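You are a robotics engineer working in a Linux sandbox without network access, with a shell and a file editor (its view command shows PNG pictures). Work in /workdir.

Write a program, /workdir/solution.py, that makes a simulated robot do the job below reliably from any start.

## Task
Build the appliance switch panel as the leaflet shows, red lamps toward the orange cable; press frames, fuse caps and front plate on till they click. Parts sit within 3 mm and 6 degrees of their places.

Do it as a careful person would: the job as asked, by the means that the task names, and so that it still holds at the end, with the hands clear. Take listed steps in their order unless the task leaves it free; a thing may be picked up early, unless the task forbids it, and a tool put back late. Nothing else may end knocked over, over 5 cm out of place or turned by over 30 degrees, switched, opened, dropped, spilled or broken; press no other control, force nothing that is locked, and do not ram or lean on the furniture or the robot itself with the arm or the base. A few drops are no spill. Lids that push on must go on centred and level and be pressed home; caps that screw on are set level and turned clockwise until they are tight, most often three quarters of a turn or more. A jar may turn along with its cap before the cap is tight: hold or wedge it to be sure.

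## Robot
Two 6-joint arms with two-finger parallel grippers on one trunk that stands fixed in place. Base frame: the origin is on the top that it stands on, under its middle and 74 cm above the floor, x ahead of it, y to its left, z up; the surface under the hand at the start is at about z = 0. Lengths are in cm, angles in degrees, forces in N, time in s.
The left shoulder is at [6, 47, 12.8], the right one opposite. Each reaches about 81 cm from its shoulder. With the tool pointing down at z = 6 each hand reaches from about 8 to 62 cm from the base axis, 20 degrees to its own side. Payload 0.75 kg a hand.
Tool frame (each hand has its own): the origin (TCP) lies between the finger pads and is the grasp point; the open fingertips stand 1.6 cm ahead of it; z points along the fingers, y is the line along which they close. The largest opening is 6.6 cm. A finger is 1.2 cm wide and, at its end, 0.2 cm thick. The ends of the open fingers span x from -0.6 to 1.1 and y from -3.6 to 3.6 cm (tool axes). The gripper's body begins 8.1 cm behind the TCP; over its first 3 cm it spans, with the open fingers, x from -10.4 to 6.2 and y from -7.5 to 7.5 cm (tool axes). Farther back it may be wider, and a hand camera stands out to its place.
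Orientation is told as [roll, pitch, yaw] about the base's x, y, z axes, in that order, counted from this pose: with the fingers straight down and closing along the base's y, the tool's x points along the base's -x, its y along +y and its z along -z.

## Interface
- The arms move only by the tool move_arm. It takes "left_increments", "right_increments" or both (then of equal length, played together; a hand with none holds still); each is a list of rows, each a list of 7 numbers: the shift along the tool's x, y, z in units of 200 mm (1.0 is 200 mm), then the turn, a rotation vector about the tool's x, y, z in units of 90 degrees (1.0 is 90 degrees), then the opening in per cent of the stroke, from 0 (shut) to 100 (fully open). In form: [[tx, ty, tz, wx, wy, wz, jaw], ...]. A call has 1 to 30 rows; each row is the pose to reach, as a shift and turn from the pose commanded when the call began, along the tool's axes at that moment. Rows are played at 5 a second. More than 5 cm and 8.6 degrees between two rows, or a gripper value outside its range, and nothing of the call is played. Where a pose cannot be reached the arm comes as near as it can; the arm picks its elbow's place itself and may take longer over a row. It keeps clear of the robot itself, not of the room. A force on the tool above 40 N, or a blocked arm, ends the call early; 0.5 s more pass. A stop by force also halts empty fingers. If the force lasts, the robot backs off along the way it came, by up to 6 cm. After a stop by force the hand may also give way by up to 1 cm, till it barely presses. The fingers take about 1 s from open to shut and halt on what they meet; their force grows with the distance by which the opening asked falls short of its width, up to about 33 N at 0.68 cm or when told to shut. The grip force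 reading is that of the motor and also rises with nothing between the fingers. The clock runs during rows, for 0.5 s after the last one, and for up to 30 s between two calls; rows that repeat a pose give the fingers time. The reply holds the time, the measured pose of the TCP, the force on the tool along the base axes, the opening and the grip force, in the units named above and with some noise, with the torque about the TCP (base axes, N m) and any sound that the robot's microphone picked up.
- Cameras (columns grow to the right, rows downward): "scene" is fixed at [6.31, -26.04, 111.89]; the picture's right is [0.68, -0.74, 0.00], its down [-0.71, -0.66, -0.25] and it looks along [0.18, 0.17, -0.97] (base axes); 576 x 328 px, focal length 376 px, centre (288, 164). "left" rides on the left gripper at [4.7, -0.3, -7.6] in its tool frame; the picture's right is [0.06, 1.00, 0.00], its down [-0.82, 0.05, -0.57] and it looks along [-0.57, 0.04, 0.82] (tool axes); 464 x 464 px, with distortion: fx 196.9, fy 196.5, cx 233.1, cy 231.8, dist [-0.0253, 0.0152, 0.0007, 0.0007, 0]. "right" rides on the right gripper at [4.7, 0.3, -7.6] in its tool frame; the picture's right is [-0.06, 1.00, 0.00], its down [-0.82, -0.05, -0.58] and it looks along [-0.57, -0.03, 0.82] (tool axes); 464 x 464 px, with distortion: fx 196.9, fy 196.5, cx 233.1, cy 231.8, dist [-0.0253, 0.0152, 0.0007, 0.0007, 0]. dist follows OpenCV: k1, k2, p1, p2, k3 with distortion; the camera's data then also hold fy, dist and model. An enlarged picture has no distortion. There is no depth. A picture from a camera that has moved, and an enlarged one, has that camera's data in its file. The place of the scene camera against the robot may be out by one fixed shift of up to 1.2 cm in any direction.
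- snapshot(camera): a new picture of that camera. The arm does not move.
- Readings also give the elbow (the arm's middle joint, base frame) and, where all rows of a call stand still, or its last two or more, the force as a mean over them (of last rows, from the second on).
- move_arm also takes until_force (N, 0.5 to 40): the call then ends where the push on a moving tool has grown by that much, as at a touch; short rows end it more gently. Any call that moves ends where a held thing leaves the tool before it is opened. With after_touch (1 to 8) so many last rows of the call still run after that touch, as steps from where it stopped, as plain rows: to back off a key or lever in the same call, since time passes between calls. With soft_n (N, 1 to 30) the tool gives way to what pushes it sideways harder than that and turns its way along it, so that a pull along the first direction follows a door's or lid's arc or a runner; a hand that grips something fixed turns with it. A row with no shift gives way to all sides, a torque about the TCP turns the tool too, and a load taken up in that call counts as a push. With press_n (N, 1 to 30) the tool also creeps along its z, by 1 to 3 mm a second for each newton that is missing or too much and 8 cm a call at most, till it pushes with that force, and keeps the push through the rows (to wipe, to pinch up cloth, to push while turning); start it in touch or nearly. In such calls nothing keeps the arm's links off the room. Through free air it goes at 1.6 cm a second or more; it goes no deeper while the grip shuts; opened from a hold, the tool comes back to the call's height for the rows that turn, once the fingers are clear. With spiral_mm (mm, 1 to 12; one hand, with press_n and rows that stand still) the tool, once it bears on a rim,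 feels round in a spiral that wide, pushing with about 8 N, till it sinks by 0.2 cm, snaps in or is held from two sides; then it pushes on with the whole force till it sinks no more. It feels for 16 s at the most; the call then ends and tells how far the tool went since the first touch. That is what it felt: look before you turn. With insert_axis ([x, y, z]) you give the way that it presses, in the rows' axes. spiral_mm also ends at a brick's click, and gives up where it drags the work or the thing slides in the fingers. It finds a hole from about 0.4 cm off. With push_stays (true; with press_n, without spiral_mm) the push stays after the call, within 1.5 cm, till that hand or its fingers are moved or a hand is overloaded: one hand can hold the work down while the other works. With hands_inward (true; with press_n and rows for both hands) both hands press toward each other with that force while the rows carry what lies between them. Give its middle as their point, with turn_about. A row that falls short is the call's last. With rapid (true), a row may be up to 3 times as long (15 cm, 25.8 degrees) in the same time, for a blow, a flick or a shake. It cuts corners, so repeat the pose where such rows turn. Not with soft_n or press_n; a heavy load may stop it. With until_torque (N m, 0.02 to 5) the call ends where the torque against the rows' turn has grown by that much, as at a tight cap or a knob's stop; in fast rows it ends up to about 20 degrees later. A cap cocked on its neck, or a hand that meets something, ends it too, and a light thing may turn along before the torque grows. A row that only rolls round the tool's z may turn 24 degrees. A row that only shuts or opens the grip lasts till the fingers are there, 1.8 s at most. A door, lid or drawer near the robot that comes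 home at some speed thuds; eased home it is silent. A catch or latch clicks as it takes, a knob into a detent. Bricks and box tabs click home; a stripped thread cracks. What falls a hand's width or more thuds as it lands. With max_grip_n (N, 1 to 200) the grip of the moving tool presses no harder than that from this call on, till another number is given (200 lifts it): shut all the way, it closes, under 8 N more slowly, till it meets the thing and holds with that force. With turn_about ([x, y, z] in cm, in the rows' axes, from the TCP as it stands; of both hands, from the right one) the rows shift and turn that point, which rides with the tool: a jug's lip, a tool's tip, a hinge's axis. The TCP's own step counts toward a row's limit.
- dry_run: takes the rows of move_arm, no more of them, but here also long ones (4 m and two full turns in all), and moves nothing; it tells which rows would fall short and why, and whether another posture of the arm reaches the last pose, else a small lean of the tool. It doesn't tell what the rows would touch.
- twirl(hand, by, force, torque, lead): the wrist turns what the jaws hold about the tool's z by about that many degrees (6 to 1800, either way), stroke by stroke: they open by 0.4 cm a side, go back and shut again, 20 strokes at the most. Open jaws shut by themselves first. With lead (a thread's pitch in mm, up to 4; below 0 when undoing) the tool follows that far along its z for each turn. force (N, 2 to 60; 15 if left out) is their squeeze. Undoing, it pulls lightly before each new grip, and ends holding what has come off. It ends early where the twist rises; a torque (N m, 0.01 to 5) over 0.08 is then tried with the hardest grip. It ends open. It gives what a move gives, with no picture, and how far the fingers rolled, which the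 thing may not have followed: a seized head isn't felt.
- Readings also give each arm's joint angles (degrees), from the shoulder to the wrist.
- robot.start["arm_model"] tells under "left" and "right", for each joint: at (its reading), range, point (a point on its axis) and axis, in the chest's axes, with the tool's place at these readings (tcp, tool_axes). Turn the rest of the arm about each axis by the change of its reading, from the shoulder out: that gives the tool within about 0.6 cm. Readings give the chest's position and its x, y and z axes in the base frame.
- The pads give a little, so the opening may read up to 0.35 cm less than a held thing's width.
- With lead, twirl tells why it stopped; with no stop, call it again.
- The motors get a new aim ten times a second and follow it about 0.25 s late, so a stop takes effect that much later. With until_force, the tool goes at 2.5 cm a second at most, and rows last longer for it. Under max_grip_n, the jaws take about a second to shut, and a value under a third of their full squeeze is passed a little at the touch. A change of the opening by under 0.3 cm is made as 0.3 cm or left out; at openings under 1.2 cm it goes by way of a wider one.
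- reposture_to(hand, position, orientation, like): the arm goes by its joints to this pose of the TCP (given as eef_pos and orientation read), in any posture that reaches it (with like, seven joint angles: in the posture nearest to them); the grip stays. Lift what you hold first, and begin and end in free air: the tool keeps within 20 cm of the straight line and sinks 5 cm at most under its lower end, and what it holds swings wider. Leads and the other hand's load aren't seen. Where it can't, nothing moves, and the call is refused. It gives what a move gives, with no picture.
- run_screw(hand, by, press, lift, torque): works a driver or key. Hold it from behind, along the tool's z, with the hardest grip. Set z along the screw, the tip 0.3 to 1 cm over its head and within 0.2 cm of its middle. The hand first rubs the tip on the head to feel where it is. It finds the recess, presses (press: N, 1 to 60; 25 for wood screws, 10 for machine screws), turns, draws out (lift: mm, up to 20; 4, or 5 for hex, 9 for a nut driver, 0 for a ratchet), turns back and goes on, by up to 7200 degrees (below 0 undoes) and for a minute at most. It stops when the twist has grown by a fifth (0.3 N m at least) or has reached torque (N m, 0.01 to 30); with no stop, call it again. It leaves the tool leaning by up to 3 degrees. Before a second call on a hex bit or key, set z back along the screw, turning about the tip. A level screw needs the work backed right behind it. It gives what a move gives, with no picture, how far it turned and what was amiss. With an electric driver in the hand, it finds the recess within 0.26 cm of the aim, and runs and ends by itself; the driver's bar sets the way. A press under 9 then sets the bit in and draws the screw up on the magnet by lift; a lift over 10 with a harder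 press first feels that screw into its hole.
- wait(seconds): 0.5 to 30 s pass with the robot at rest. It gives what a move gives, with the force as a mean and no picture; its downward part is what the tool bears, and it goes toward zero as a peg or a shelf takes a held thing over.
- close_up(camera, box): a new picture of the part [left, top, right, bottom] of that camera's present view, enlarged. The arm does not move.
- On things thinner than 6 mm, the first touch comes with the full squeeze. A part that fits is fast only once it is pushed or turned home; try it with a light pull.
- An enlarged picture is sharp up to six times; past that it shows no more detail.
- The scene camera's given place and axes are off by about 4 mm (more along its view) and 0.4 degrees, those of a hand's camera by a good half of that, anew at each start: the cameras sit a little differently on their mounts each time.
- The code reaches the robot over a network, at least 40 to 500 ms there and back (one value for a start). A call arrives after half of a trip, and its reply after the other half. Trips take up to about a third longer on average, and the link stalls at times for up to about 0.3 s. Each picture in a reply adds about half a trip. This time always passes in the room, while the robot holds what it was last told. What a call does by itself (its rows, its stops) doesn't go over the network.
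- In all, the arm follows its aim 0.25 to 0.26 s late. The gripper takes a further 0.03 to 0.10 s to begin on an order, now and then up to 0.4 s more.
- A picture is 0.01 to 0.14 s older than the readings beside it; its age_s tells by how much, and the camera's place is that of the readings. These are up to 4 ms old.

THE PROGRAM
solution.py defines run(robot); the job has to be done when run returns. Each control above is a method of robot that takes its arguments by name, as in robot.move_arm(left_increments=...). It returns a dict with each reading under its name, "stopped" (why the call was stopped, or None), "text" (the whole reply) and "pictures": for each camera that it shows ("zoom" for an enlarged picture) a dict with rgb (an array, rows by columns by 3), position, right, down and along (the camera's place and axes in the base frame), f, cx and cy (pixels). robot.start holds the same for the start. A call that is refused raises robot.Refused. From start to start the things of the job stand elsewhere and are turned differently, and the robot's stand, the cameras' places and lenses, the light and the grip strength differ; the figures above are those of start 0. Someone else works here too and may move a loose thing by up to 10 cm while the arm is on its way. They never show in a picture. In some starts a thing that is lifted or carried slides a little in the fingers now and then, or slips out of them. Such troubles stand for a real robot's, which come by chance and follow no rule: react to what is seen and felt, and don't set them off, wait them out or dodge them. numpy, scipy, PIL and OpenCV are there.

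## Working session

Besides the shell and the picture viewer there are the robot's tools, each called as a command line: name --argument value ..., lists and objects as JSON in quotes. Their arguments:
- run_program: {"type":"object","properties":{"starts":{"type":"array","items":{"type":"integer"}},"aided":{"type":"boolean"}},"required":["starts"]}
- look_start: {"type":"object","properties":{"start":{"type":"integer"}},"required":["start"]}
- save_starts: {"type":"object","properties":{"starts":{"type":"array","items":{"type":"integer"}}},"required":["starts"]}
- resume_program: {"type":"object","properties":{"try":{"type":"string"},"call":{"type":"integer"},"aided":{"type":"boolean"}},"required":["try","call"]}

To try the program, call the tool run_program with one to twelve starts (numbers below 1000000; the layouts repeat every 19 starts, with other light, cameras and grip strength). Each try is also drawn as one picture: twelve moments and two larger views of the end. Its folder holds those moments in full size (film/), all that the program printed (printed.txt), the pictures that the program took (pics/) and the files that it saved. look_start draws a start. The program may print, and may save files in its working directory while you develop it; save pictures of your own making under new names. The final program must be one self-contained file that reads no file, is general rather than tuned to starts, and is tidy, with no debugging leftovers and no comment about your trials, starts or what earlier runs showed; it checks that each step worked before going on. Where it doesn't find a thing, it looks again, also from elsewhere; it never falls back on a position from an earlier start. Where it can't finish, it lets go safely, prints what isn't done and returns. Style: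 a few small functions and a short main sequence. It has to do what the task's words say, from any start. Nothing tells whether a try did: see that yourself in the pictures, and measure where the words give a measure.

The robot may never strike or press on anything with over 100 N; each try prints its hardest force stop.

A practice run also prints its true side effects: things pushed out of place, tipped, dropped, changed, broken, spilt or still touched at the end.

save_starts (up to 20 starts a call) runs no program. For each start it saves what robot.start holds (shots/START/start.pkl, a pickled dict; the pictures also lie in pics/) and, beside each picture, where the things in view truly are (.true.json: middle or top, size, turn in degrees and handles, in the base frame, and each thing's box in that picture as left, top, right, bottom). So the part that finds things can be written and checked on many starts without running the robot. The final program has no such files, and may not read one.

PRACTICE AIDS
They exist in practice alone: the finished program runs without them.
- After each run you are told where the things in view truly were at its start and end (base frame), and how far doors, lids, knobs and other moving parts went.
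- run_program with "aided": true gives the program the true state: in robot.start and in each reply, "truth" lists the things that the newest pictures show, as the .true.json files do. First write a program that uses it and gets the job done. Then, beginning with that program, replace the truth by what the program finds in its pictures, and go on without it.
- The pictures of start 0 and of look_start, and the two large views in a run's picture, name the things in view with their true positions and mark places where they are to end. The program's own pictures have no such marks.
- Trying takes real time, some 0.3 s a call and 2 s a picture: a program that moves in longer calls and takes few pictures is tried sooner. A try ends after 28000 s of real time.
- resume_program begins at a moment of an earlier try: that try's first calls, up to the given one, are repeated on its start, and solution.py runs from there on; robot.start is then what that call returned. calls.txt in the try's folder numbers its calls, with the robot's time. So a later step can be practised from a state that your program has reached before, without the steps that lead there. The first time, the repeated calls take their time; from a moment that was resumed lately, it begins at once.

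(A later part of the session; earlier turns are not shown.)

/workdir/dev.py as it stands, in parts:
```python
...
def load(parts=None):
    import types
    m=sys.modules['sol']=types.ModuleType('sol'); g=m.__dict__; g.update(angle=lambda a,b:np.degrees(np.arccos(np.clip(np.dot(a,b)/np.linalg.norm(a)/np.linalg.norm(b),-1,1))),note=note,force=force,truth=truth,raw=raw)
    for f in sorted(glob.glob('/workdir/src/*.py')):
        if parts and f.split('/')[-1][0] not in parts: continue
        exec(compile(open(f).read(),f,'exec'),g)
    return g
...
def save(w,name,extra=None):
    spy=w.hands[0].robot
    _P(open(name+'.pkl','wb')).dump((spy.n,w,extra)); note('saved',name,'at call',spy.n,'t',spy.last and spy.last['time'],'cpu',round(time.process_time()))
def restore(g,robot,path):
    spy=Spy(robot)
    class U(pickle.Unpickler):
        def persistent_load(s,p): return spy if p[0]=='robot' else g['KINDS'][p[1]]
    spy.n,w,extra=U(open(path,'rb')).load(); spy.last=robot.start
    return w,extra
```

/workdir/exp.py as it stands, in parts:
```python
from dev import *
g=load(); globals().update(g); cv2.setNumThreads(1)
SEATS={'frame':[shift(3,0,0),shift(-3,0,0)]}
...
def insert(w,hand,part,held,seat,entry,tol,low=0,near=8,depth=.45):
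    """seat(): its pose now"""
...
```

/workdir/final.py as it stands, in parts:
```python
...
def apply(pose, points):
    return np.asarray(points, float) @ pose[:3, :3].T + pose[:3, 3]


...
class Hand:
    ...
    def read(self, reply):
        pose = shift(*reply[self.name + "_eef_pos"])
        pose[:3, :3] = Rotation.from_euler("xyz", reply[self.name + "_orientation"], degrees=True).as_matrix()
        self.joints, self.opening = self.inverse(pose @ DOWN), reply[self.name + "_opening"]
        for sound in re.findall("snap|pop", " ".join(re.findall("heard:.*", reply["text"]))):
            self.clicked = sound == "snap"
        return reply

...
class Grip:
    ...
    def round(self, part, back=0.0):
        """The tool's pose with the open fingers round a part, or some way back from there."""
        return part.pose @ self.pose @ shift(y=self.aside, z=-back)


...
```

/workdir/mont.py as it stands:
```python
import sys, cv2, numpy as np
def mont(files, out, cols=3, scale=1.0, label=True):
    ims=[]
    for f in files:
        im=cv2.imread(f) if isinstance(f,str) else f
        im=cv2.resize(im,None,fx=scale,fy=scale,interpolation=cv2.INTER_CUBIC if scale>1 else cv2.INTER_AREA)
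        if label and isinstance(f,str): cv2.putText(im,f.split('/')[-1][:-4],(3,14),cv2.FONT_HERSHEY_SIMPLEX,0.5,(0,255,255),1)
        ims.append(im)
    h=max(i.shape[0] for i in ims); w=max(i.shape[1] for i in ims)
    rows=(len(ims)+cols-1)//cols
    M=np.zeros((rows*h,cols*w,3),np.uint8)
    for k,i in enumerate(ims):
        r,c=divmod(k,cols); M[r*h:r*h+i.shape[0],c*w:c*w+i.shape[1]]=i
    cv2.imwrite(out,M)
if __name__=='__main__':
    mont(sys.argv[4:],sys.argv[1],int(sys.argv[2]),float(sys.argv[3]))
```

```bash
cd /workdir && cat clips.py; python3 clips.py 067 | tail -60; cat nv.py
```

```text
import glob,re,sys,numpy as np
def vec(l,k=0): return np.array(re.findall(r'\[([^\]]*)\]',l)[k].split(),float)
for run in sorted(sum((glob.glob('runs/'+p+'_*') for p in sys.argv[1:]),[])):
    out=None; n=0
    for l in open(run+'/log.txt').read().split('\n'):
        if l.startswith('PLAN'):
            if out: print(out[:260])
            out=None
            if l.startswith('PLAN cap'):
                n+=1
                if n<=5: out=run[-3:]+' '+l.split()[6]+' '+' '.join(l.split(']')[1].split()[:2]); z0=None; last=None
        if out is None: continue
        if l.startswith('stress'): out+=' s'+l.split()[1]
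        if l.startswith('down'): v=vec(l); out+=f' | down {np.hypot(*v[:2]):.2f},{v[2]:.2f},F{vec(l,1)[2]:.0f}'
        if l.startswith('   press'):
            p=vec(l); N=l.split()[1]
            if N=='6': z0=p
            last=f' P{N}:{p[2]-z0[2]:.2f}/{np.hypot(*(p-z0)[:2]):.2f}F{vec(l,1)[2]:.0f}'+('*' if 'True' in l else '')
        elif 'heard' in l or 'stops' in l: pass
        elif last: out+=last; last=None
        if l.startswith('felt'): v=vec(l); out+=f' felt {np.hypot(*v[:2]):.2f},{v[2]:.2f}'
        if l.startswith('clip'): out+=' '+l.split()[1][0]
        if l.startswith('seen'): v=vec(l); out+=f' seen {np.hypot(*v[:2]):.2f},{v[2]:.2f}'
        if l.startswith('MISHAP'): out+=' '+l
    if out: print(out[:260])
164 3.81 right -12 | down 0.18,0.25,F-1 | down 0.03,0.03,F3 P15:-0.02/0.01F21 F P18:-0.11/0.09F19*
164 1.27 right -12 | down 0.16,-0.03,F-1 P15:-0.12/0.01F17* T
164 -1.27 right -6 | down 0.04,-0.06,F2 P15:-0.11/0.05F20* T
164 -3.81 right -6 | down 0.04,-0.03,F0 P6:0.00/0.00F13* T
165 3.81 right -12 | down 0.19,0.26,F3 | down 0.10,0.06,F4 P15:-0.02/0.01F18 F P21:-0.16/0.09F25*
165 1.27 right -12 | down 0.07,-0.01,F2 P15:-0.03/0.02F19 F P15:-0.14/0.03F19*
165 -1.27 right -6 | down 0.06,-0.06,F7 P15:-0.11/0.08F20 F P9:-0.10/0.03F12*
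165 -3.81 right -6 | down 0.09,0.02,F2 P15:-0.03/0.06F18 F P15:-0.13/0.04F16*
166 3.81 right -12 | down 0.01,0.02,F2 P15:-0.03/0.00F19 F P18:-0.13/0.06F18*
166 1.27 right -12 | down 0.01,0.02,F-1 P15:-0.05/0.01F16 T
166 -1.27 right -6 | down 0.04,-0.02,F1 P15:-0.14/0.03F16* T
166 -3.81 right 0 | down 0.01,0.07,F0 P9:-0.11/0.01F13* T
167 3.81 left -12 | down 0.07,0.13,F-0 P12:-0.10/0.06F14* T
167 1.27 right -18 | down 0.05,0.06,F2 P15:-0.15/0.00F17* T
167 -1.27 right -12 | down 0.06,0.01,F3 P12:-0.10/0.04F17* T
167 -3.81 right -12 | down 0.17,0.05,F-0 P12:-0.11/0.04F16* T
168 3.81 right -12 | down 0.10,0.05,F1 P12:-0.09/0.04F15* T
168 1.27 right -12 | down 0.11,-0.05,F1 P15:-0.03/0.01F19 F P18:-0.14/0.03F23*
168 -1.27 right -6 | down 0.04,-0.11,F3 P15:-0.09/0.04F21* T
168 -3.81 right -6 | down 0.10,0.02,F11 P6:0.00/0.00F14* T
169 3.81 right 0 | down 0.08,0.19,F3 | down 0.14,-0.01,F1 P15:-0.02/0.01F18 F P18:-0.11/0.01F22*
169 1.27 right 0 | down 0.06,-0.11,F1 P15:0.02/0.05F20 F P18:-0.14/0.06F21*
169 -1.27 right 0 | down 0.05,0.05,F2 P15:-0.01/0.09F19 F P15:-0.15/0.03F23*
169 -3.81 right 0 | down 0.08,0.05,F-1 P15:-0.03/0.00F18 F P15:-0.11/0.02F20*
170 3.81 right 0 | down 0.13,0.34,F15 | down 0.06,0.04,F12 P12:-0.10/0.04F15* T
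170 1.27 right 0 | down 0.01,0.11,F1 P15:-0.16/0.07F16* T
170 -1.27 right 0 | down 0.02,0.05,F-0 P15:-0.05/0.03F19 F P12:-0.11/0.10F16*
170 -3.81 right 0 | down 0.09,-0.04,F1 P15:-0.11/0.08F18 F P12:-0.12/0.03F18*
171 3.81 right 0 | down 0.08,0.09,F-1 P15:-0.04/0.04F17 F P15:-0.10/0.06F21*
171 1.27 right 0 | down 0.12,0.08,F0 P12:-0.09/0.04F16* T
171 -1.27 right 0 | down 0.04,0.03,F0 P15:-0.01/0.03F20 F P15:-0.14/0.03F18*
171 -3.81 right 0 | down 0.02,0.02,F0 P15:-0.05/0.04F19* T
172 3.81 right -12 | down 0.33,0.33,F-1 | down 0.15,0.05,F2 P15:-0.12/0.05F16* T
172 1.27 right -6 | down 0.13,0.01,F3 P15:-0.04/0.02F19 F MISHAP it does not lie in its seat
172 1.27 right -6 | down 0.24,0.02,F1 P15:-0.03/0.05F20 F P18:-0.13/0.08F17*
172 -1.27 right -6 | down 0.17,0.08,F2 P15:-0.02/0.02F18 F P18:-0.09/0.05F24*
173 3.81 right -12 | down 0.03,0.05,F3 P15:-0.11/0.04F21* T
173 1.27 right -6 | down 0.02,0.05,F4 P9:-0.08/0.04F14* T
173 -1.27 right -6 | down 0.05,0.02,F2 P15:-0.05/0.04F20 F P15:-0.15/0.01F20*
173 -3.81 right -6 | down 0.20,0.35,F3 | down 0.05,0.15,F2 P15:-0.14/0.01F18* T
174 3.81 right -12 | down 0.04,0.04,F-0 P15:-0.02/0.01F20 T
174 1.27 right -12 | down 0.23,0.23,F1 | down 0.08,0.03,F2 P12:-0.12/0.01F14* T
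174 -1.27 right -6 | down 0.07,0.03,F3 P15:-0.03/0.05F20 F P15:-0.09/0.05F22*
174 -3.81 right -6 | down 0.12,0.30,F2 | down 0.04,0.04,F12 P12:-0.12/0.04F18* T
175 3.81 left -18 | down 0.09,-0.03,F7 P15:-0.01/0.10F18 F P15:-0.11/0.04F19*
175 1.27 right -18 | down 0.17,0.02,F2 P15:-0.01/0.05F16 F P18:-0.17/0.08F22*
175 -1.27 right -18 | down 0.03,0.03,F2 P12:-0.08/0.02F14* T
175 -3.81 right -12 | down 0.04,0.01,F10 P15:-0.02/0.07F22 F P18:-0.12/0.10F20*
"""dev: python3 nv.py run cols scale n1 n2 ... -> pics/m.png"""
import sys; sys.path.insert(0,'/workdir')
from dev import *
from mont import mont
g=load(); globals().update(g)
run=glob.glob('runs/'+sys.argv[1])[0]; ims=[]
for a in sys.argv[4:]:
    r=run
    if ':' in a: r,a=a.split(':'); r=glob.glob('runs/'+r)[0]
    p,k=getnote(g,r,int(a))
    oth=placed(fingers(k['fingers'][0]),k['fingers'][1]) if 'fingers' in k else []
    items=[(KINDS[k['kind']].shape,k['found'])] if 'found' in k else []
    items+=[(KINDS[n].shape,P) for n,P in k.get('items',[])]
    im=draw(g,p,items,oth,step=8); cv2.putText(im,a,(3,20),0,.7,(0,255,255),2); ims.append(im)
mont(ims,'pics/m.png',int(sys.argv[2]),float(sys.argv[3]))
```

```bash
cd /workdir && python3 nv.py 067_start172 4 0.55 165 166 167 168 169 170 171 172 173 174 175 200; grep -n "" runs/067_start172/calls.txt | sed -n '545,575p' | cut -c1-200
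```

```text
545:545 738.3 s close_up
546:546 743.4 s move_arm
547:547 745.3 s move_arm
548:548 745.4 s close_up
549:549 745.6 s close_up
550:550 747.6 s move_arm
551:551 748.8 s move_arm
552:552 750.0 s move_arm
553:553 751.1 s move_arm
554:554 752.3 s move_arm
555:555 753.4 s move_arm
556:556 754.4 s move_arm
557:557 755.3 s move_arm
558:558 756.3 s move_arm
559:559 757.2 s move_arm
560:560 758.0 s move_arm
561:561 759.8 s move_arm
562:562 761.1 s move_arm
563:563 762.2 s wait
564:564 762.9 s reposture_to
565:565 763.0 s close_up
566:566 763.9 s close_up
567:567 768.5 s move_arm
568:568 768.6 s close_up
569:569 769.1 s close_up
570:570 773.0 s move_arm
571:571 773.1 s close_up
572:572 773.6 s close_up
573:573 775.1 s move_arm
574:574 776.1 s wait
575:575 776.9 s reposture_to
```

View /workdir/pics/m.png

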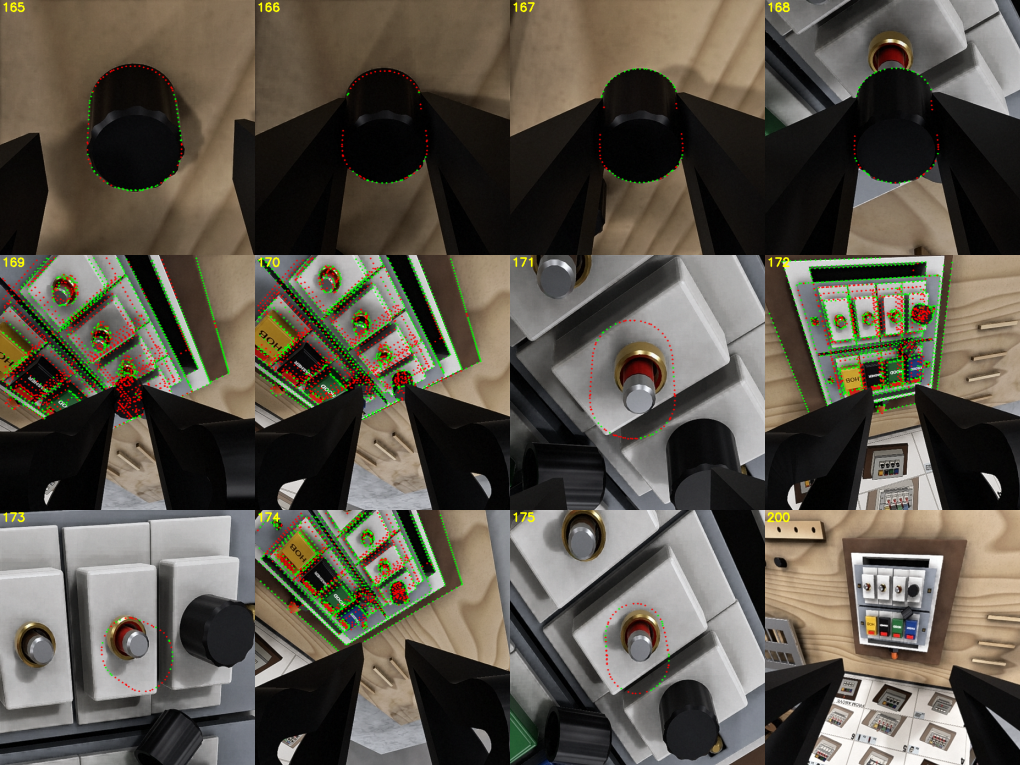

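```bash
cd /workdir && ls runs | grep -E "^0(5[2-9]|6[01])" | tr '\n' ' '; echo; python3 clips.py 061 | cut -c1-200; ls old; cat hook_stress.txt hook_stress2.txt
```

```text
052_start116 052_start117 052_start118 052_start119 052_start120 052_start121 052_start122 052_start123 052_start124 052_start125 052_start126 052_start127 053_start108 054_start120 055_start118 056_start119 057_start125 058_start125 059_start125 060_start125 061_start128 061_start129 061_start130 061_start131 061_start132 061_start133 061_start134 061_start135 061_start136 061_start137 061_start138 061_start139 
128 3.81 right -12 s0.23 | down 0.04,0.28,F3 | down 0.05,0.27,F5 | down 0.12,0.34,F5 | down 0.12,0.27,F1 | down 0.10,0.03,F3 P18:-0.07/0.05F18 F P15:-0.11/0.09F20*
128 1.27 right -12 s0.13 | down 0.03,0.29,F4 | down 0.00,0.08,F3 P18:-0.05/0.05F19 F P36:0.05/0.28F2 P24:-0.15/0.06F27*
128 -1.27 right -6 s0.11 | down 0.09,0.34,F4 | down 0.07,0.11,F3 P15:-0.14/0.03F18* T
128 -3.81 right -6 s0.19 | down 0.01,0.36,F5 | down 0.21,0.35,F5 | down 0.12,0.10,F3 P12:-0.10/0.02F15* T
130 3.81 right -12 s0.23 | down 0.08,0.31,F5 | down 0.06,0.05,F2 P18:-0.04/0.04F22 T
130 1.27 right -12 s0.11 | down 0.06,0.29,F6 | down 0.03,0.12,F0 P12:-0.12/0.04F13* T
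130 -1.27 right -6 s0.22 | down 0.07,0.22,F4 | down 0.19,-0.01,F2 P18:-0.10/0.06F18* T
130 -3.81 right -6 s0.15 | down 0.04,0.24,F-0 | down 0.06,0.05,F2 P9:-0.13/0.01F13* T
131 3.81 right 0 s0.21 | down 0.16,-0.13,F0 P12:-0.10/0.03F18* T
131 1.27 right 0 s0.12 | down 0.03,0.23,F4 | down 0.07,0.29,F4 | down 0.07,-0.01,F11 P9:-0.10/0.06F14* T
131 -1.27 right 0 s0.15 | down 0.08,-0.04,F3 P6:0.00/0.00F17* T
131 -3.81 right 0 s0.26 | down 0.10,-0.12,F2 P9:-0.14/0.02F18* T
132 3.81 right 0 s0.25 | down 0.01,0.30,F2 | down 0.11,0.35,F4 | down 0.10,0.36,F5 | down 0.02,0.36,F1 | down 0.08,0.35,F3 | down 0.20,0.08,F4 P18:-0.13/0.04F22* T
132 1.27 right 0 s0.25 | down 0.07,0.29,F5 | down 0.04,0.31,F1 | down 0.22,0.35,F4 | down 0.02,0.31,F14 | down 0.13,0.31,F4 MISHAP it does not lie in its seat
132 1.27 right 0 s0.15 | down 0.21,0.32,F4 | down 0.07,0.34,F4 | down 0.11,0.36,F4 | down 0.12,0.06,F4 P15:-0.13/0.03F20* T
132 -1.27 right 0 s0.23 | down 0.09,-0.05,F1 P18:-0.24/0.18F19 F MISHAP it does not lie in its seat
133 3.81 right 0 s0.23 | down 0.20,0.18,F1 | down 0.17,0.23,F3 | down 0.09,0.22,F4 | down 0.04,0.24,F2 P15:-0.13/0.04F21*
133 1.27 right 0 s0.22 | down 0.08,0.07,F0 P12:-0.13/0.02F15* T
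133 -1.27 right 0 s0.26 | down 0.16,0.29,F4 | down 0.06,0.09,F2 P9:-0.11/0.02F14* T
133 -3.81 right 0 s0.25 | down 0.05,0.28,F4 | down 0.08,0.06,F-0 P18:-0.11/0.04F22* T
134 3.81 right -12 s0.13 | down 0.12,0.07,F3 P18:-0.11/0.01F22* T
134 1.27 right -6 s0.29 | down 0.12,0.10,F0 P18:-0.12/0.10F20 F P12:-0.12/0.06F14*
134 -1.27 right -6 s0.21 | down 0.01,0.35,F5 | down 0.19,0.18,F3 | down 0.02,0.37,F2 | down 0.06,0.39,F0 | down 0.08,0.12,F3 P15:-0.15/0.01F17* T
134 -3.81 right 0 s0.16 | down 0.02,0.28,F5 | down 0.02,0.09,F3 P9:-0.12/0.05F16* T
135 3.81 right -12 s0.14 | down 0.10,0.16,F2 | down 0.17,0.34,F2 | down 0.10,0.09,F3 P12:-0.09/0.02F16* T
135 1.27 right -6 s0.27 | down 0.08,0.23,F3 | down 0.05,0.25,F1 | down 0.05,0.23,F4 | down 0.05,0.25,F5 P6:0.00/0.00F12*
135 -1.27 right -6 s0.25 | down 0.11,0.30,F3 | down 0.08,0.08,F3 P9:-0.09/0.02F12* T
135 -3.81 right -6 s0.1 | down 0.04,0.26,F5 | down 0.15,-0.02,F11 P12:-0.09/0.05F19* T
136 3.81 right -12 s0.22 | down 0.12,0.33,F1 | down 0.10,0.10,F2 P18:-0.12/0.04F18* T
136 1.27 right -12 s0.17 | down 0.09,0.07,F1 P18:-0.21/0.17F21 F P12:-0.12/0.04F18*
136 -1.27 right -6 s0.22 | down 0.08,0.21,F3 | down 0.11,0.02,F3 P15:-0.10/0.04F21* T
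136 -3.81 right -6 s0.15 | down 0.13,0.23,F3 | down 0.03,0.01,F2 P18:-0.11/0.02F18* T
137 3.81 left -18 s0.12 | down 0.03,0.03,F0 P12:-0.12/0.04F15* T
137 1.27 right -18 s0.15 | down 0.07,0.30,F4 | down 0.17,0.31,F5 | down 0.12,0.23,F1 | down 0.06,0.05,F3 P9:-0.07/0.04F11* T
137 -1.27 right -12 s0.27 | down 0.01,0.28,F6 | down 0.07,0.10,F2 P12:-0.10/0.02F20* T
137 -3.81 right -12 s0.12 | down 0.15,0.17,F3 | down 0.06,0.10,F1 P18:-0.04/0.01F21 F
138 3.81 left -12 s0.17 | down 0.06,0.17,F1 | down 0.03,0.04,F0 P12:-0.13/0.02F14* T
138 1.27 right -18 s0.17 | down 0.02,-0.01,F3 P18:-0.11/0.07F20* T
138 -1.27 right -12 s0.12 | down 0.05,0.10,F3 P15:-0.16/0.04F20* T
138 -3.81 right -6 s0.16 | down 0.14,0.02,F2 P9:-0.08/0.00F9* T
139 3.81 left -12 s0.22 | down 0.23,0.43,F4 | down 0.14,0.42,F5 | down 0.17,0.36,F4 | down 0.15,0.53,F5 | down 0.08,0.16,F3 P9:-0.10/0.06F12*
139 1.27 right -18 s0.2 | down 0.13,0.27,F2 | down 0.05,0.36,F3 | down 0.07,0.28,F4 | down 0.13,0.06,F3 P12:-0.11/0.07F14* T
139 -1.27 right -12 s0.26 | down 0.07,0.32,F4 | down 0.10,0.30,F1 | down 0.15,0.05,F4 P6:0.00/0.00F11* T
139 -3.81 right -6 s0.13 | down 0.11,0.05,F1 P12:-0.13/0.02F18* T
final_029.py
final_034.py
final_063.py
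src026
src033
src_043
src_052
src_061
src_062
src_065a
# stress: aim half of the caps' first tries off by 0.1 to 0.35 cm
def _wrap(g):
    import numpy as np
    old=g['aim_at']; rng=np.random.default_rng(); seen=[]
    def aim_at(world,hand,target,height,within):
        if hand.load.part.kind.name=='cap' and hand.load not in seen:
            seen.append(hand.load); a=rng.uniform(0,6.3); r=rng.uniform(.1,.35)*(rng.random()<.5)
            g['note']('stress',float(r)); target=target@g['shift'](r*np.cos(a),r*np.sin(a),0)
        return old(world,hand,target,height,within)
    g['aim_at']=aim_at
_wrap(g)
# stress: aim the caps off by 0.1 to 0.3 cm at first and by half of that later
def _wrap(g):
    import numpy as np
    old=g['aim_at']; rng=np.random.default_rng(); seen={}
    def aim_at(world,hand,target,height,within):
        if hand.load.part.kind.name=='cap':
            if hand.load not in seen:
                a=rng.uniform(0,6.3); r=rng.uniform(.1,.3); off=np.array([r*np.cos(a),r*np.sin(a),0]); seen[hand.load]=off/2; g['note']('stress',float(r))
            else: off=seen[hand.load]
            target=target@g['shift'](*off)
        return old(world,hand,target,height,within)
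    g['aim_at']=aim_at
_wrap(g)
del LEAFLET[18:]
```

```bash
cd /workdir && python3 - <<'EOF'
import json
for l in open('runs/067_start172/all.txt'):
    n,name,k,t=json.loads(l)
    if 552<=n<=564:
        L={a.split(':')[0]:a.split(':',1)[1] for a in t.split('\n') if ':' in a}
        print(n,name,[round(x,4) for x in k.get('right_increments',[])],L['time'],L['right_eef_pos'],L['right_orientation'],L['right_contact_force'],L['right_wrist_torque'],L['right_opening'],L['right_grasp_force'],L.get('heard',''))
EOF
diff old/src_062/i_job.py src/i_job.py | head -30
```

```text
552 move_arm [-0.012, 0.0029, -0.0073, -0.0018, -0.0082, -0.0, 0.0]  750.0  [30.3, 1.94, 12.93]  [2.2, -15.0, 59.4]  [2.4, 5.7, -0.6]  [0.05, -0.06, 0.01]  1.47  33.3 
553 move_arm [0.0185, 0.0003, 0.071, -0.0009, 0.0161, 0.0014, 0.0]  751.1  [30.25, 1.99, 12.78]  [2.4, -14.9, 59.3]  [-1.0, -1.5, 0.8]  [0.11, -0.11, 0.02]  1.47  33.5 
554 move_arm [0.0094, -0.0049, 0.0425, 0.0026, 0.0087, -0.0007, 0.0]  752.3  [30.27, 2.0, 11.93]  [2.4, -14.2, 59.3]  [0.6, 0.6, 2.2]  [-0.09, 0.02, -0.01]  1.47  33.2 
555 move_arm [0.0069, 0.0083, -0.0135, 0.0022, -0.0179, -0.0008, 0.0]  753.4  [30.28, 1.86, 11.18]  [2.1, -14.7, 59.2]  [4.1, 6.8, 3.0]  [-0.12, 0.09, 0.0]  1.47  33.1 
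556 move_arm [0.053, -0.0119, 0.104, 0.0014, 0.0341, 0.002, 0.0]  754.4  [30.28, 1.85, 11.15]  [2.1, -14.8, 59.1]  [-0.7, 0.2, 12.4]  [0.15, -0.15, 0.06]  1.47  33.1 
557 move_arm [0.0126, -0.0009, 0.0203, 0.0003, 0.0073, 0.0002, 0.0]  755.3  [30.27, 1.84, 11.15]  [2.1, -14.7, 58.9]  [0.2, -0.2, 15.0]  [0.22, -0.03, -0.02]  1.47  33.2 
558 move_arm [0.0125, -0.0009, 0.0203, 0.0003, 0.0073, 0.0002, 0.0]  756.3  [30.27, 1.84, 11.13]  [2.1, -14.8, 59.1]  [2.8, 3.3, 20.1]  [-0.01, 0.13, 0.0]  1.47  33.2 
559 move_arm [0.0125, -0.0009, 0.0203, 0.0003, 0.0073, 0.0002, 0.0]  757.2  [30.26, 1.84, 11.11]  [2.1, -14.7, 59.1]  [2.1, 2.2, 19.4]  [0.12, -0.05, 0.01]  1.47  33.2 
560 move_arm [-0.0808, 0.0073, -0.1484, -0.0023, -0.0516, -0.0002, 0.0]  758.0  [30.26, 1.83, 11.14]  [2.0, -14.7, 59.0]  [0.3, -1.9, 1.5]  [0.14, -0.01, 0.02]  1.47  32.7 
561 move_arm [0.0, 0.0, 0.0, -0.0, 0.0, 0.0, 34.2424]  759.8  [30.28, 1.87, 11.1]  [2.0, -14.9, 59.0]  [2.5, 3.6, 0.8]  [-0.04, 0.07, 0.03]  2.27  0.0 
562 move_arm [-0.0708, 0.0095, -0.2401, -0.0012, -0.0147, -0.0021, 34.2424]  761.1  [30.3, 1.88, 14.91]  [2.0, -14.8, 59.2]  [-0.5, -1.5, -4.7]  [0.08, 0.0, 0.01]  2.27  0.0 
563 wait []  762.2  [30.3, 1.89, 14.96]  [2.0, -14.9, 59.2]  [-0.8, 0.0, -3.1]  [0.14, -0.04, 0.01]  2.27  0.1 
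564 reposture_to []  762.9  [30.31, 1.89, 15.0]  [2.0, -14.9, 59.1]  [-0.2, -1.2, -2.8]  [0.14, 0.01, 0.06]  2.27  0.0 
```

```bash
cd /workdir && sed -n 60,100p dev.py; cat src/c_vision.py | sed -n 95,210p
```

```text
                if r.get('stopped') or 'heard' in r['text'] or 'press_n' in k or 'reach' in r['text'] or name=='reposture_to' and 0: note(f'  [{s.n}]',name,'spiral' if 'press_n' in k else '',r['time'],'|',' / '.join(l for l in r['text'].split('\n') if not l.startswith(('left_','right_','chest','time','left joints','right joints')))[:260])
            return r
        return call
class _P(pickle.Pickler):
    def persistent_id(s,o):
        if isinstance(o,Spy): return ('robot',)
        if type(o).__name__=='Kind': return ('kind',o.name)
def save(w,name,extra=None):
    spy=w.hands[0].robot
    _P(open(name+'.pkl','wb')).dump((spy.n,w,extra)); note('saved',name,'at call',spy.n,'t',spy.last and spy.last['time'],'cpu',round(time.process_time()))
def restore(g,robot,path):
    spy=Spy(robot)
    class U(pickle.Unpickler):
        def persistent_load(s,p): return spy if p[0]=='robot' else g['KINDS'][p[1]]
    spy.n,w,extra=U(open(path,'rb')).load(); spy.last=robot.start
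    return w,extra
    pixels, across = edge_pixels(picture, pose, points, tangents)
    scene = placed(shape, pose) + list(others)
    offsets = np.array([0, -1.2, 1.2, -5, 5])[:, None, None] * across
    depth, which, normal = (a.reshape(5, len(points), *a.shape[1:]) for a in
                            cast(scene, picture.pose[:3, 3], picture.rays(pixels + offsets).reshape(-1, 3)))
    own = apply(inv(picture.pose) @ pose, points)[:, 2]
    hidden = (depth[0] < own - 0.06) | ((which[3:] >= len(shape)) & (depth[3:] < own - 0.5)).any(0)
    paints = [solid.paint for solid, _ in scene] + ["any"]
    kind = np.array([paints.index(p) for p in paints])[which]
    crease = (normal[1] * normal[2]).sum(1) < 0.85
    border = (kind[1] != kind[2]) | (np.abs(depth[1] - depth[2]) > 0.35)
    mine = ((which[1:3] >= 0) & (which[1:3] < len(shape))).any(0)
    shade = np.array([PAINTS[p][:2] for p in paints])[which]
    shade = shade * np.where((which >= 0) & (normal[..., 2] < 0.6), 0.6, 1)[..., None] ** [1, 0.3]
    side = np.where(shade[2, :, 0] > 0.8 * shade[1, :, 1], 1, np.where(shade[1, :, 0] > 0.8 * shade[2, :, 1], -1, 0))
    side = np.where(kind[1] == kind[2], 0, side)
    weight = np.where(kind[1] == kind[2], np.where(shade[1, :, 1] < 0.3, 0.0, 0.4), 1.0)
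    keep = ~hidden & mine & (crease | border) & (weight > 0)
    return points[keep], tangents[keep], side[keep], weight[keep]


def edge_pixels(picture, pose, points, tangents):
    pixels = picture.project(apply(pose, points))
    along = picture.project(apply(pose, points + 0.01 * tangents)) - pixels
    along /= norm(along, axis=-1)[..., None] + 1e-12
    return pixels, along[..., ::-1] * [1, -1]


def contrast(picture, pixels, across, side, offsets, blur):
    """How much of an edge of the expected kind lies at each offset from each point."""
    along = across[:, None, ::-1] * [1, -1]
    line = pixels[:, None] + offsets[None, :, None] * across[:, None]
    change = sum(picture.colours(line + k * along + blur * across[:, None], blur) -
                 picture.colours(line + k * along - blur * across[:, None], blur) for k in (-1.5, 1.5)) / 2
    light = change.mean(-1)
    tint = norm(change - light[..., None], axis=-1)
    return np.where(side[:, None] * light < -0.005, 0.3 * tint, np.hypot(light, 1.2 * tint))


def slopes_of(picture, pose, points, pixels, across):
    """How many pixels each edge point moves across its edge for each of the six ways to change a pose."""
    moved = np.array([picture.project(apply(pose @ nudge, points)) for nudge in NUDGES])
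    return ((moved - pixels) * across).sum(-1).T / 1e-3


def slide(picture, pose, edges, reach):
    """The pose shifted, by up to a reach along each of its axes, so that the most edges lie on edges."""
    points, tangents, side, weight = (column[::len(edges[0]) // 500 + 1] for column in edges)
    pixels, across = edge_pixels(picture, pose, points, tangents)
    slopes = slopes_of(picture, pose, points, pixels, across)[:, :3] * reach
    _, spans, ways = np.linalg.svd(slopes * np.sqrt(2 / len(points)), full_matrices=False)
    step = max(1.0, spans[0] / 20)
    ticks = [np.arange(-int(span / step), int(span / step) + 1) * step / (span + 1e-6) for span in spans]
    moves = np.stack(np.meshgrid(*ticks), -1).reshape(-1, 3) @ ways
    moves = moves[norm(moves, axis=1) < 1.1]
    seen = contrast(picture, pixels, across, side, np.arange(-50, 51) * step, round(0.8 * step, 1))
    seen = weight[:, None] * seen / (seen + 0.08)
    votes = np.take_along_axis(seen, np.clip(np.rint(slopes @ moves.T / step).astype(int) + 50, 0, 100), 1).sum(0)
    return pose @ shift(*moves[np.argmax(votes * (1 - 0.05 * (moves ** 2).sum(1)))] * reach)


def matches(picture, pose, edges, window):
    """For each edge point: its pixel, its normal, the offset of the edge that is seen, and a weight."""
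    points, tangents, side, weight = edges
    pixels, across = edge_pixels(picture, pose, points, tangents)
    step = max(0.5, window / 10)
    offsets = np.arange(-np.ceil(window / step) - 1, np.ceil(window / step) + 2) * step
    seen = contrast(picture, pixels, across, side, offsets, 0.8 if window < 6 else 1.2)
    before, at, after = seen[:, :-2], seen[:, 1:-1], seen[:, 2:]
    peaks = np.where((at >= before) & (at > after), at * np.exp(-(offsets[1:-1] / window) ** 2), 0)
    best = peaks.argmax(1)[:, None]
    before, at, after, peak = (np.take_along_axis(a, best, 1)[:, 0] for a in (before, at, after, peaks))
    found = offsets[best[:, 0] + 1] + step * 0.5 * (after - before) / np.maximum(2 * at - before - after, 1e-6)
    return pixels, across, found, weight * (peak > 0.008) * at ** 2 / (at ** 2 + 0.04 ** 2)


class Fit:
    """The pose of a shape refined on its edges in some pictures.

    spread is how far the guess may be out along and about the shape's own axes, reach how far to search.
    The result has the pose, the share of the edges that were seen, and the doubt that is left in each axis."""

    def __init__(self, pictures, shape, guess, others=(), spread=(1, 1, 1, 5, 5, 5), reach=0.0, step=5.0):
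        self.pose, self.share, self.count, self.doubt = guess, 0.0, 0, np.array(spread, float)
        prior = np.diag(1 / np.square(self.doubt))
        for rounds, windows in enumerate(((14, 11, 9), (7, 5, 4), (3, 2.5, 2, 2))[0 if reach else 1:]):
            views = [(p, outline(p, shape, self.pose, others, step)) for p in pictures]
            views = [view for view in views if len(view[1][0]) >= 8]
            if not views:
                return
            if reach and not rounds:
                self.pose = slide(views[0][0], self.pose, views[0][1], reach * self.doubt[:3] / self.doubt[:3].max())
                windows = windows * (max(spread[3:]) > 3)
            for window in windows:
                self.improve(views, window, guess, prior)

    def improve(self, views, window, guess, prior):
        slopes, gaps, weights, wanted = [], [], [], 0
        for picture, edges in views:
            pixels, across, found, weight = matches(picture, self.pose, edges, window)
            slopes.append(slopes_of(picture, self.pose, edges[0], pixels, across))
            gaps.append(found)
            weights.append(weight)
            wanted += edges[3].sum()
        slopes, gaps, weights = np.concatenate(slopes), np.concatenate(gaps), np.concatenate(weights)
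        change, off = np.zeros(6), untwist(inv(guess) @ self.pose)
        for scale in (0.8, 0.5, 0.35, 0.35):
            trust = weights / (1 + ((gaps - slopes @ change) / (scale * window)) ** 2) ** 2
            pull = slopes.T * trust / (0.6 * window) ** 2
            change = np.linalg.solve(pull @ slopes + prior, pull @ gaps - prior @ off)
        self.pose = self.pose @ twist(change)
        self.share = weights[np.abs(gaps - slopes @ change) < 1.3].sum() / wanted
        self.count, self.doubt = len(gaps), np.sqrt(np.diag(inv(pull @ slopes + prior)))


NUDGES = [twist(v) for v in np.eye(6) * 1e-3]
```

```bash
cd /workdir && cat > /tmp/capz.py <<'EOF'
import sys; sys.path.insert(0,'/workdir')
from dev import *
import re,os
g=load(); globals().update(g)
def vec(l,k=0): return np.array(re.findall(r'\[([^\]]*)\]',l)[k].split(),float)
class R: start={}; Refused=Exception
rows=[]
for run in sorted(sum((glob.glob('runs/'+p+'_*') for p in sys.argv[1:]),[])):
    if not os.path.exists(run+'/s14.pkl'): continue
    w,_=restore(g,R,run+'/s14.pkl'); nominal=w.bench[2,3]-5.45+.85
    cur=None
    for l in open(run+'/log.txt').read().split('\n'):
        if l.startswith('PLAN'):
            cur=None
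            if l.startswith('PLAN cap'):
                cur=dict(run=run[5:8]+'/'+run[-3:],hand=l.split(']')[1].split()[0],tilt=l.split(']')[1].split()[1],y=l.split()[6],nom=nominal,z0=vec(l)[2],rec=[],held=[],press=[],loose=0,done=0); rows.append(cur)
        if cur is None or cur['done']: continue
        if l.startswith('recognise'): cur['rec'].append(vec(l)[2])
        if l.startswith('held'): cur['held'].append(vec(l,1)); cur['loose']+='LOOSE' in l; cur.setdefault('sh',[]).append(float(l.split()[1]))
        if l.startswith('panel'):
            n=int(l.split('#')[1]); k=pickle.load(open(f'{run}/notes/{n:03d}.pkl','rb')); cur['box']=k['items'][0][1]
        if l.startswith('   press'): cur['press'].append((vec(l)[2],'True' in l))
        if l.startswith('clip'): cur['done']=1; cur['click']='True' in l
out=[]
for r in rows:
    if not r['done']: continue
    seat=apply(r['box'],(-3,float(r['y']),2.08))[2]
    h=r['press'][0][0]-seat-(-.1 if r['press'][0][1] else 0)
    dz=sum(x[2] for x in r['held'])
    out.append((r['rec'][-1]-r['nom'],h,dz,r['z0']-r['nom'],r['rec'][0]-r['nom']))
    if abs(out[-1][0])>.15 or r['loose'] or abs(h)>.15: print(r['run'],r['hand'],r['tilt'],r['y'],'nom %.2f'%r['nom'],'plan %.2f'%(r['z0']-r['nom']),'rec',np.array(r['rec'])-r['nom'],'held dz %.2f'%dz,'swing %.1f'%sum(x[4] for x in r['held']),r['sh'][:3],'h %.2f'%h,r['click'])
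o=np.array(out); print(len(o),o.mean(0),o.std(0)); print(np.corrcoef(o.T)); print('slope',np.polyfit(o[:,0],o[:,1],1))
np.save('/tmp/capz.npy',o)
EOF
python3 /tmp/capz.py 061 062 067
```

```text
061/130 right -6 -1.27 nom 2.07 plan -0.05 rec [-0.03 -0.25] held dz -0.07 swing 0.0 [0.29, 0.33, 0.3] h -0.04 True
061/131 right 0 3.81 nom 2.07 plan -0.04 rec [-0.06 -0.25] held dz -0.03 swing 0.1 [0.37, 0.54, 0.4] h -0.15 True
061/131 right 0 1.27 nom 2.07 plan -0.06 rec [-0.09 -0.18] held dz -0.02 swing 0.1 [0.43, 0.57, 0.44] h -0.02 True
061/131 right 0 -1.27 nom 2.07 plan -0.04 rec [-0.18 -0.22] held dz 0.00 swing 0.0 [0.37, 0.42, 0.37] h -0.09 True
061/131 right 0 -3.81 nom 2.07 plan -0.04 rec [-0.07 -0.26] held dz 0.00 swing 0.0 [0.27, 0.26, 0.24] h -0.16 True
061/132 right 0 -1.27 nom 2.12 plan -0.04 rec [-0.19 -0.19] held dz 0.27 swing 10.0 [0.23, 0.26, 0.61] h -0.08 False
061/133 right 0 1.27 nom 2.00 plan -0.10 rec [-0.15 -0.18] held dz -0.02 swing 0.0 [0.44, 0.54, 0.53] h 0.03 True
061/133 right 0 -3.81 nom 2.00 plan -0.04 rec [-0.07 -0.21] held dz -0.03 swing 0.1 [0.41, 0.47, 0.44] h 0.01 True
061/134 right -6 1.27 nom 2.12 plan -0.08 rec [-0.22 -0.2 ] held dz 0.09 swing 8.8 [0.33, 0.36, 0.6] h -0.13 False
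061/136 right -12 1.27 nom 2.10 plan -0.07 rec [-0.23 -0.17] held dz 0.03 swing 8.3 [0.37, 0.38, 0.62] h 0.06 False
061/137 right -12 -3.81 nom 2.12 plan -0.07 rec [-0.12 -0.26] held dz -0.06 swing 0.0 [0.35, 0.37, 0.35] h 0.02 False
061/138 left -12 3.81 nom 1.99 plan -0.01 rec [-0.08 -0.18] held dz -0.03 swing 0.0 [0.36, 0.47, 0.42] h -0.01 True
062/140 right -6 1.27 nom 2.08 plan -0.10 rec [-0.09 -0.16] held dz -0.02 swing 0.0 [0.3, 0.39, 0.27] h -0.05 False
062/141 right -12 1.27 nom 2.09 plan -0.04 rec [-0.21 -0.19] held dz -0.05 swing 0.0 [0.35, 0.4, 0.33] h -0.05 False
062/141 right -6 -3.81 nom 2.09 plan -0.10 rec [-0.14 -0.18] held dz -0.02 swing 0.0 [0.39, 0.41, 0.33] h -0.07 True
062/142 right -6 -1.27 nom 2.03 plan -0.08 rec [-0.09 -0.16] held dz -0.05 swing 0.1 [0.48, 0.65, 0.54] h -0.04 True
062/143 right 0 -3.81 nom 2.20 plan -0.04 rec [-0.04 -0.04] held dz -0.01 swing 0.1 [0.55, 0.57, 0.5] h -0.25 True
062/145 right -6 -1.27 nom 2.10 plan -0.06 rec [-0.05 -0.18] held dz 0.00 swing 0.0 [0.36, 0.35, 0.28] h -0.11 False
062/146 right -12 1.27 nom 2.04 plan -0.07 rec [-0.21 -0.18] held dz -0.06 swing 0.0 [0.33, 0.39, 0.39] h -0.08 False
062/147 right -6 1.27 nom 1.99 plan -0.09 rec [-0.23 -0.28] held dz 0.14 swing 9.5 [0.26, 0.29, 0.62] h -0.20 False
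062/147 right -6 -3.81 nom 1.99 plan -0.06 rec [-0.19 -0.15] held dz 0.00 swing 0.1 [0.56, 0.52, 0.43] h -0.01 True
062/148 right -12 -3.81 nom 2.16 plan -0.06 rec [-0.12 -0.18] held dz 0.00 swing 0.0 [0.36, 0.36, 0.34] h -0.13 False
062/150 right 0 -3.81 nom 2.11 plan -0.08 rec [-0.2  -0.19] held dz -0.01 swing 0.0 [0.41, 0.47, 0.47] h -0.12 True
062/151 right 0 3.81 nom 2.16 plan -0.08 rec [-0.09 -0.16] held dz -0.05 swing 0.0 [0.32, 0.5, 0.38] h -0.08 False
067/164 right -6 -1.27 nom 2.08 plan -0.04 rec [-0.03 -0.16] held dz -0.07 swing 0.0 [0.37, 0.39, 0.43] h -0.12 True
067/165 right -12 1.27 nom 2.08 plan -0.08 rec [-0.19 -0.16] held dz -0.05 swing 0.0 [0.35, 0.39, 0.38] h -0.05 False
067/165 right -6 -1.27 nom 2.08 plan -0.10 rec [-0.21 -0.31] held dz 0.06 swing 11.7 [0.27, 0.29, 0.52] h -0.07 False
067/166 right -6 -1.27 nom 2.02 plan -0.03 rec [-0.17 -0.23] held dz -0.02 swing 0.0 [0.41, 0.38, 0.35] h -0.05 True
067/166 right 0 -3.81 nom 2.02 plan -0.07 rec [-0.08 -0.16] held dz -0.01 swing 0.0 [0.57, 0.57, 0.46] h 0.03 True
067/167 left -12 3.81 nom 2.09 plan -0.03 rec [-0.09 -0.2 ] held dz 0.00 swing 0.0 [0.48, 0.59, 0.52] h 0.04 True
067/168 right -12 1.27 nom 2.11 plan -0.06 rec [-0.2  -0.16] held dz -0.01 swing 0.0 [0.51, 0.63, 0.54] h -0.08 False
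067/168 right -6 -1.27 nom 2.11 plan -0.05 rec [-0.11 -0.26] held dz -0.06 swing 0.0 [0.3, 0.52, 0.28] h -0.13 True
067/169 right 0 1.27 nom 2.12 plan -0.07 rec [-0.16 -0.17] held dz -0.05 swing 0.0 [0.31, 0.42, 0.38] h -0.14 False
067/169 right 0 -3.81 nom 2.12 plan -0.08 rec [-0.21 -0.17] held dz -0.04 swing 0.0 [0.33, 0.41, 0.33] h -0.11 False
067/170 right 0 -3.81 nom 2.16 plan -0.09 rec [-0.21 -0.24] held dz 0.15 swing 7.8 [0.27, 0.31, 0.64] h -0.10 False
067/172 right -6 1.27 nom 2.07 plan -0.07 rec [-0.18 -0.25] held dz 0.08 swing 8.3 [0.24, 0.37, 0.63] h -0.01 False
067/172 right -6 1.27 nom 2.07 plan -0.06 rec [-0.08 -0.18] held dz 0.00 swing 0.0 [0.32, 0.31, 0.35] h -0.09 False
067/173 right -6 1.27 nom 2.11 plan -0.11 rec [-0.09 -0.24] held dz -0.01 swing 0.1 [0.52, 0.63, 0.45] h 0.01 True
067/174 right -12 1.27 nom 2.11 plan -0.09 rec [-0.2  -0.15] held dz -0.04 swing 0.0 [0.42, 0.51, 0.41] h 0.00 True
135 [-0.11 -0.01 -0.01 -0.06 -0.11] [0.07 0.06 0.05 0.02 0.06]
[[ 1.    0.52 -0.03  0.15  0.49]
 [ 0.52  1.   -0.06  0.02  0.24]
 [-0.03 -0.06  1.   -0.02 -0.08]
 [ 0.15  0.02 -0.02  1.    0.28]
 [ 0.49  0.24 -0.08  0.28  1.  ]]
slope [0.45 0.04]
```

```bash
cd /workdir && sed -i 's/^g=load(); globals().update(g); cv2/g=load(); globals().update({k:v for k,v in g.items() if k[0]!="_"}); cv2/' /tmp/capz2.py && time python3 /tmp/capz2.py "[(.005,0),(.005,-.04),(.02,-.04)]"
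```

```text
(0.005, 0) old h, new h, rec, loose, old loose, q, held share, dxy
 [-0.012, 0.079, -0.001, 0.007, 0.052, 0.612, 0.521, 0.058] 
 [0.065, 0.074, 0.001, 0.086, 0.222, 0.055, 0.093, 0.046] new h range -0.2095589740193926 0.3698981726142172
    061/132 -1.27 [-0.08  0.34  0.    0.    1.    0.52  0.47  0.18]
    061/134 1.27 [-0.13  0.13 -0.    0.    1.    0.62  0.58  0.11]
    061/136 1.27 [ 0.06  0.24 -0.    0.    1.    0.62  0.63  0.08]
    062/140 -3.81 [-0.09 -0.09 -0.    0.    0.    0.61  0.49  0.  ]
    062/143 3.81 [-0.13 -0.06 -0.    0.    0.    0.58  0.51  0.04]
    062/143 -3.81 [-0.25 -0.21 -0.    0.    0.    0.63  0.56  0.02]
    062/147 1.27 [-0.2   0.18 -0.    0.    1.    0.58  0.51  0.19]
    062/149 1.27 [ 0.13  0.21 -0.    0.    0.    0.62  0.61  0.09]
    067/165 -1.27 [-0.07  0.25 -0.    0.    1.    0.61  0.56  0.15]
    067/167 3.81 [ 0.04  0.37 -0.    1.    0.    0.47  0.36  0.15]
    067/170 -3.81 [-0.1   0.26 -0.    0.    1.    0.48  0.55  0.14]
    067/172 1.27 [-0.01  0.27 -0.    0.    1.    0.6   0.56  0.13]
(0.005, -0.04) old h, new h, rec, loose, old loose, q, held share, dxy
 [-0.012, 0.045, -0.041, 0.0, 0.052, 0.628, 0.535, 0.043] 
 [0.065, 0.071, 0.001, 0.0, 0.222, 0.057, 0.08, 0.039] new h range -0.2397116421563119 0.3075257581226616
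    061/132 -1.27 [-0.08  0.31 -0.04  0.    1.    0.51  0.45  0.16]
    061/134 1.27 [-0.13  0.1  -0.04  0.    1.    0.62  0.6   0.09]
    061/136 1.27 [ 0.06  0.22 -0.04  0.    1.    0.65  0.65  0.06]
    062/140 -3.81 [-0.09 -0.12 -0.04  0.    0.    0.6   0.48  0.01]
    062/143 3.81 [-0.13 -0.09 -0.04  0.    0.    0.61  0.52  0.02]
    062/143 -3.81 [-0.25 -0.24 -0.04  0.    0.    0.63  0.55  0.  ]
    062/147 1.27 [-0.2   0.14 -0.04  0.    1.    0.63  0.55  0.16]
    062/149 1.27 [ 0.13  0.19 -0.04  0.    0.    0.7   0.59  0.07]
    067/165 -1.27 [-0.07  0.23 -0.04  0.    1.    0.6   0.57  0.13]
    067/167 3.81 [ 0.04  0.26 -0.04  0.    0.    0.48  0.34  0.13]
    067/170 -3.81 [-0.1   0.23 -0.04  0.    1.    0.46  0.55  0.12]
    067/172 1.27 [-0.01  0.25 -0.04  0.    1.    0.63  0.55  0.11]
(0.02, -0.04) old h, new h, rec, loose, old loose, q, held share, dxy
 [-0.012, 0.041, -0.045, 0.0, 0.052, 0.632, 0.539, 0.039] 
 [0.065, 0.069, 0.01, 0.0, 0.222, 0.059, 0.078, 0.037] new h range -0.2390127887301432 0.30779709590533244
    061/132 -1.27 [-0.08  0.31 -0.04  0.    1.    0.49  0.46  0.16]
    061/134 1.27 [-0.13  0.1  -0.05  0.    1.    0.63  0.58  0.09]
    061/136 1.27 [ 0.06  0.21 -0.05  0.    1.    0.65  0.6   0.05]
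    062/140 -3.81 [-0.09 -0.12 -0.04  0.    0.    0.59  0.47  0.01]
    062/143 3.81 [-0.13 -0.1  -0.05  0.    0.    0.62  0.51  0.02]
    062/143 -3.81 [-0.25 -0.24 -0.04  0.    0.    0.64  0.55  0.  ]
    062/147 1.27 [-0.2   0.13 -0.05  0.    1.    0.63  0.54  0.16]
    062/149 1.27 [ 0.13  0.18 -0.05  0.    0.    0.69  0.58  0.06]
    067/165 -1.27 [-0.07  0.23 -0.04  0.    1.    0.61  0.56  0.13]
    067/167 3.81 [ 0.04  0.23 -0.06  0.    0.    0.48  0.35  0.11]
    067/170 -3.81 [-0.1   0.23 -0.05  0.    1.    0.49  0.54  0.12]
    067/172 1.27 [-0.01  0.24 -0.05  0.    1.    0.64  0.54  0.11]
real	0m54.595s
user	1m44.101s
sys	0m2.288s
```

```bash
cd /workdir && python3 - <<'EOF'
s=open('/tmp/capz2.py').read()
s=s.replace("        if l.startswith('clip'):","        if l.startswith('down'): cur.setdefault('down',[]).append(vec(l)[2])\n        if l.startswith('clip'):")
s=s[:s.index("    for x in res:")]+'''    for name,use in (('old',0),('new',1)):
        last=[r['down'][-1]+use*(x[2]-x[1]) for r,x in zip(rows,res) if not x[5]]; first=[d+use*(x[2]-x[1]) for r,x in zip(rows,res) for d in r['down'][:-1]]
        e=np.arange(-.2,.62,.03); print(name,' '.join('%4d'%(100*a+.5*np.sign(a)) for a in e[:-1])); print('in ',' '.join('%4d'%a for a in np.histogram(last,e)[0])); print('rim',' '.join('%4d'%a for a in np.histogram(first,e)[0]))
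'''
open('/tmp/capz3.py','w').write(s)
EOF
python3 /tmp/capz3.py "[(.02,-.055)]"; sed -n 1,60p src/c_vision.py | head -5 >/dev/null; grep -n "upright" src/*.py
```

```text
(0.02, -0.055) old h, new h, rec, loose, old loose, q, held share, dxy
 [-0.012, 0.03, -0.058, 0.0, 0.052, 0.634, 0.535, 0.036] 
 [0.065, 0.07, 0.009, 0.0, 0.222, 0.056, 0.076, 0.035] new h range -0.2544797561917882 0.29209176183127283
old  -20  -17  -14  -11   -8   -5   -2    1    4    7   10   13   16   19   22   25   28   31   34   37   40   43   46   49   52   55   58
in     0    0    2    4    1    8   14   31   30   19   12    6    1    0    0    0    0    0    0    0    0    0    0    0    0    0    0
rim    0    0    0    0    0    0    0    0    0    0    0    0    6    3    7   10   15    7   16    2    0    0    0    0    0    0    0
new  -20  -17  -14  -11   -8   -5   -2    1    4    7   10   13   16   19   22   25   28   31   34   37   40   43   46   49   52   55   58
in     0    0    0    1    3    1   16   19   31   29   11    9    1    4    1    1    1    0    0    0    0    0    0    0    0    0    0
rim    0    0    0    0    0    0    0    0    0    0    0    0    2    1    7    7   13   15   15    4    2    0    0    0    0    0    0
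src/f_world.py:176:            upright = kind.period == 1 and pose[2, 2] > 0.9
src/f_world.py:177:            spread = (.6, .6, .15, 1, 1, .1) if upright else (.6, .6, .6, 6, 6, 6)
```

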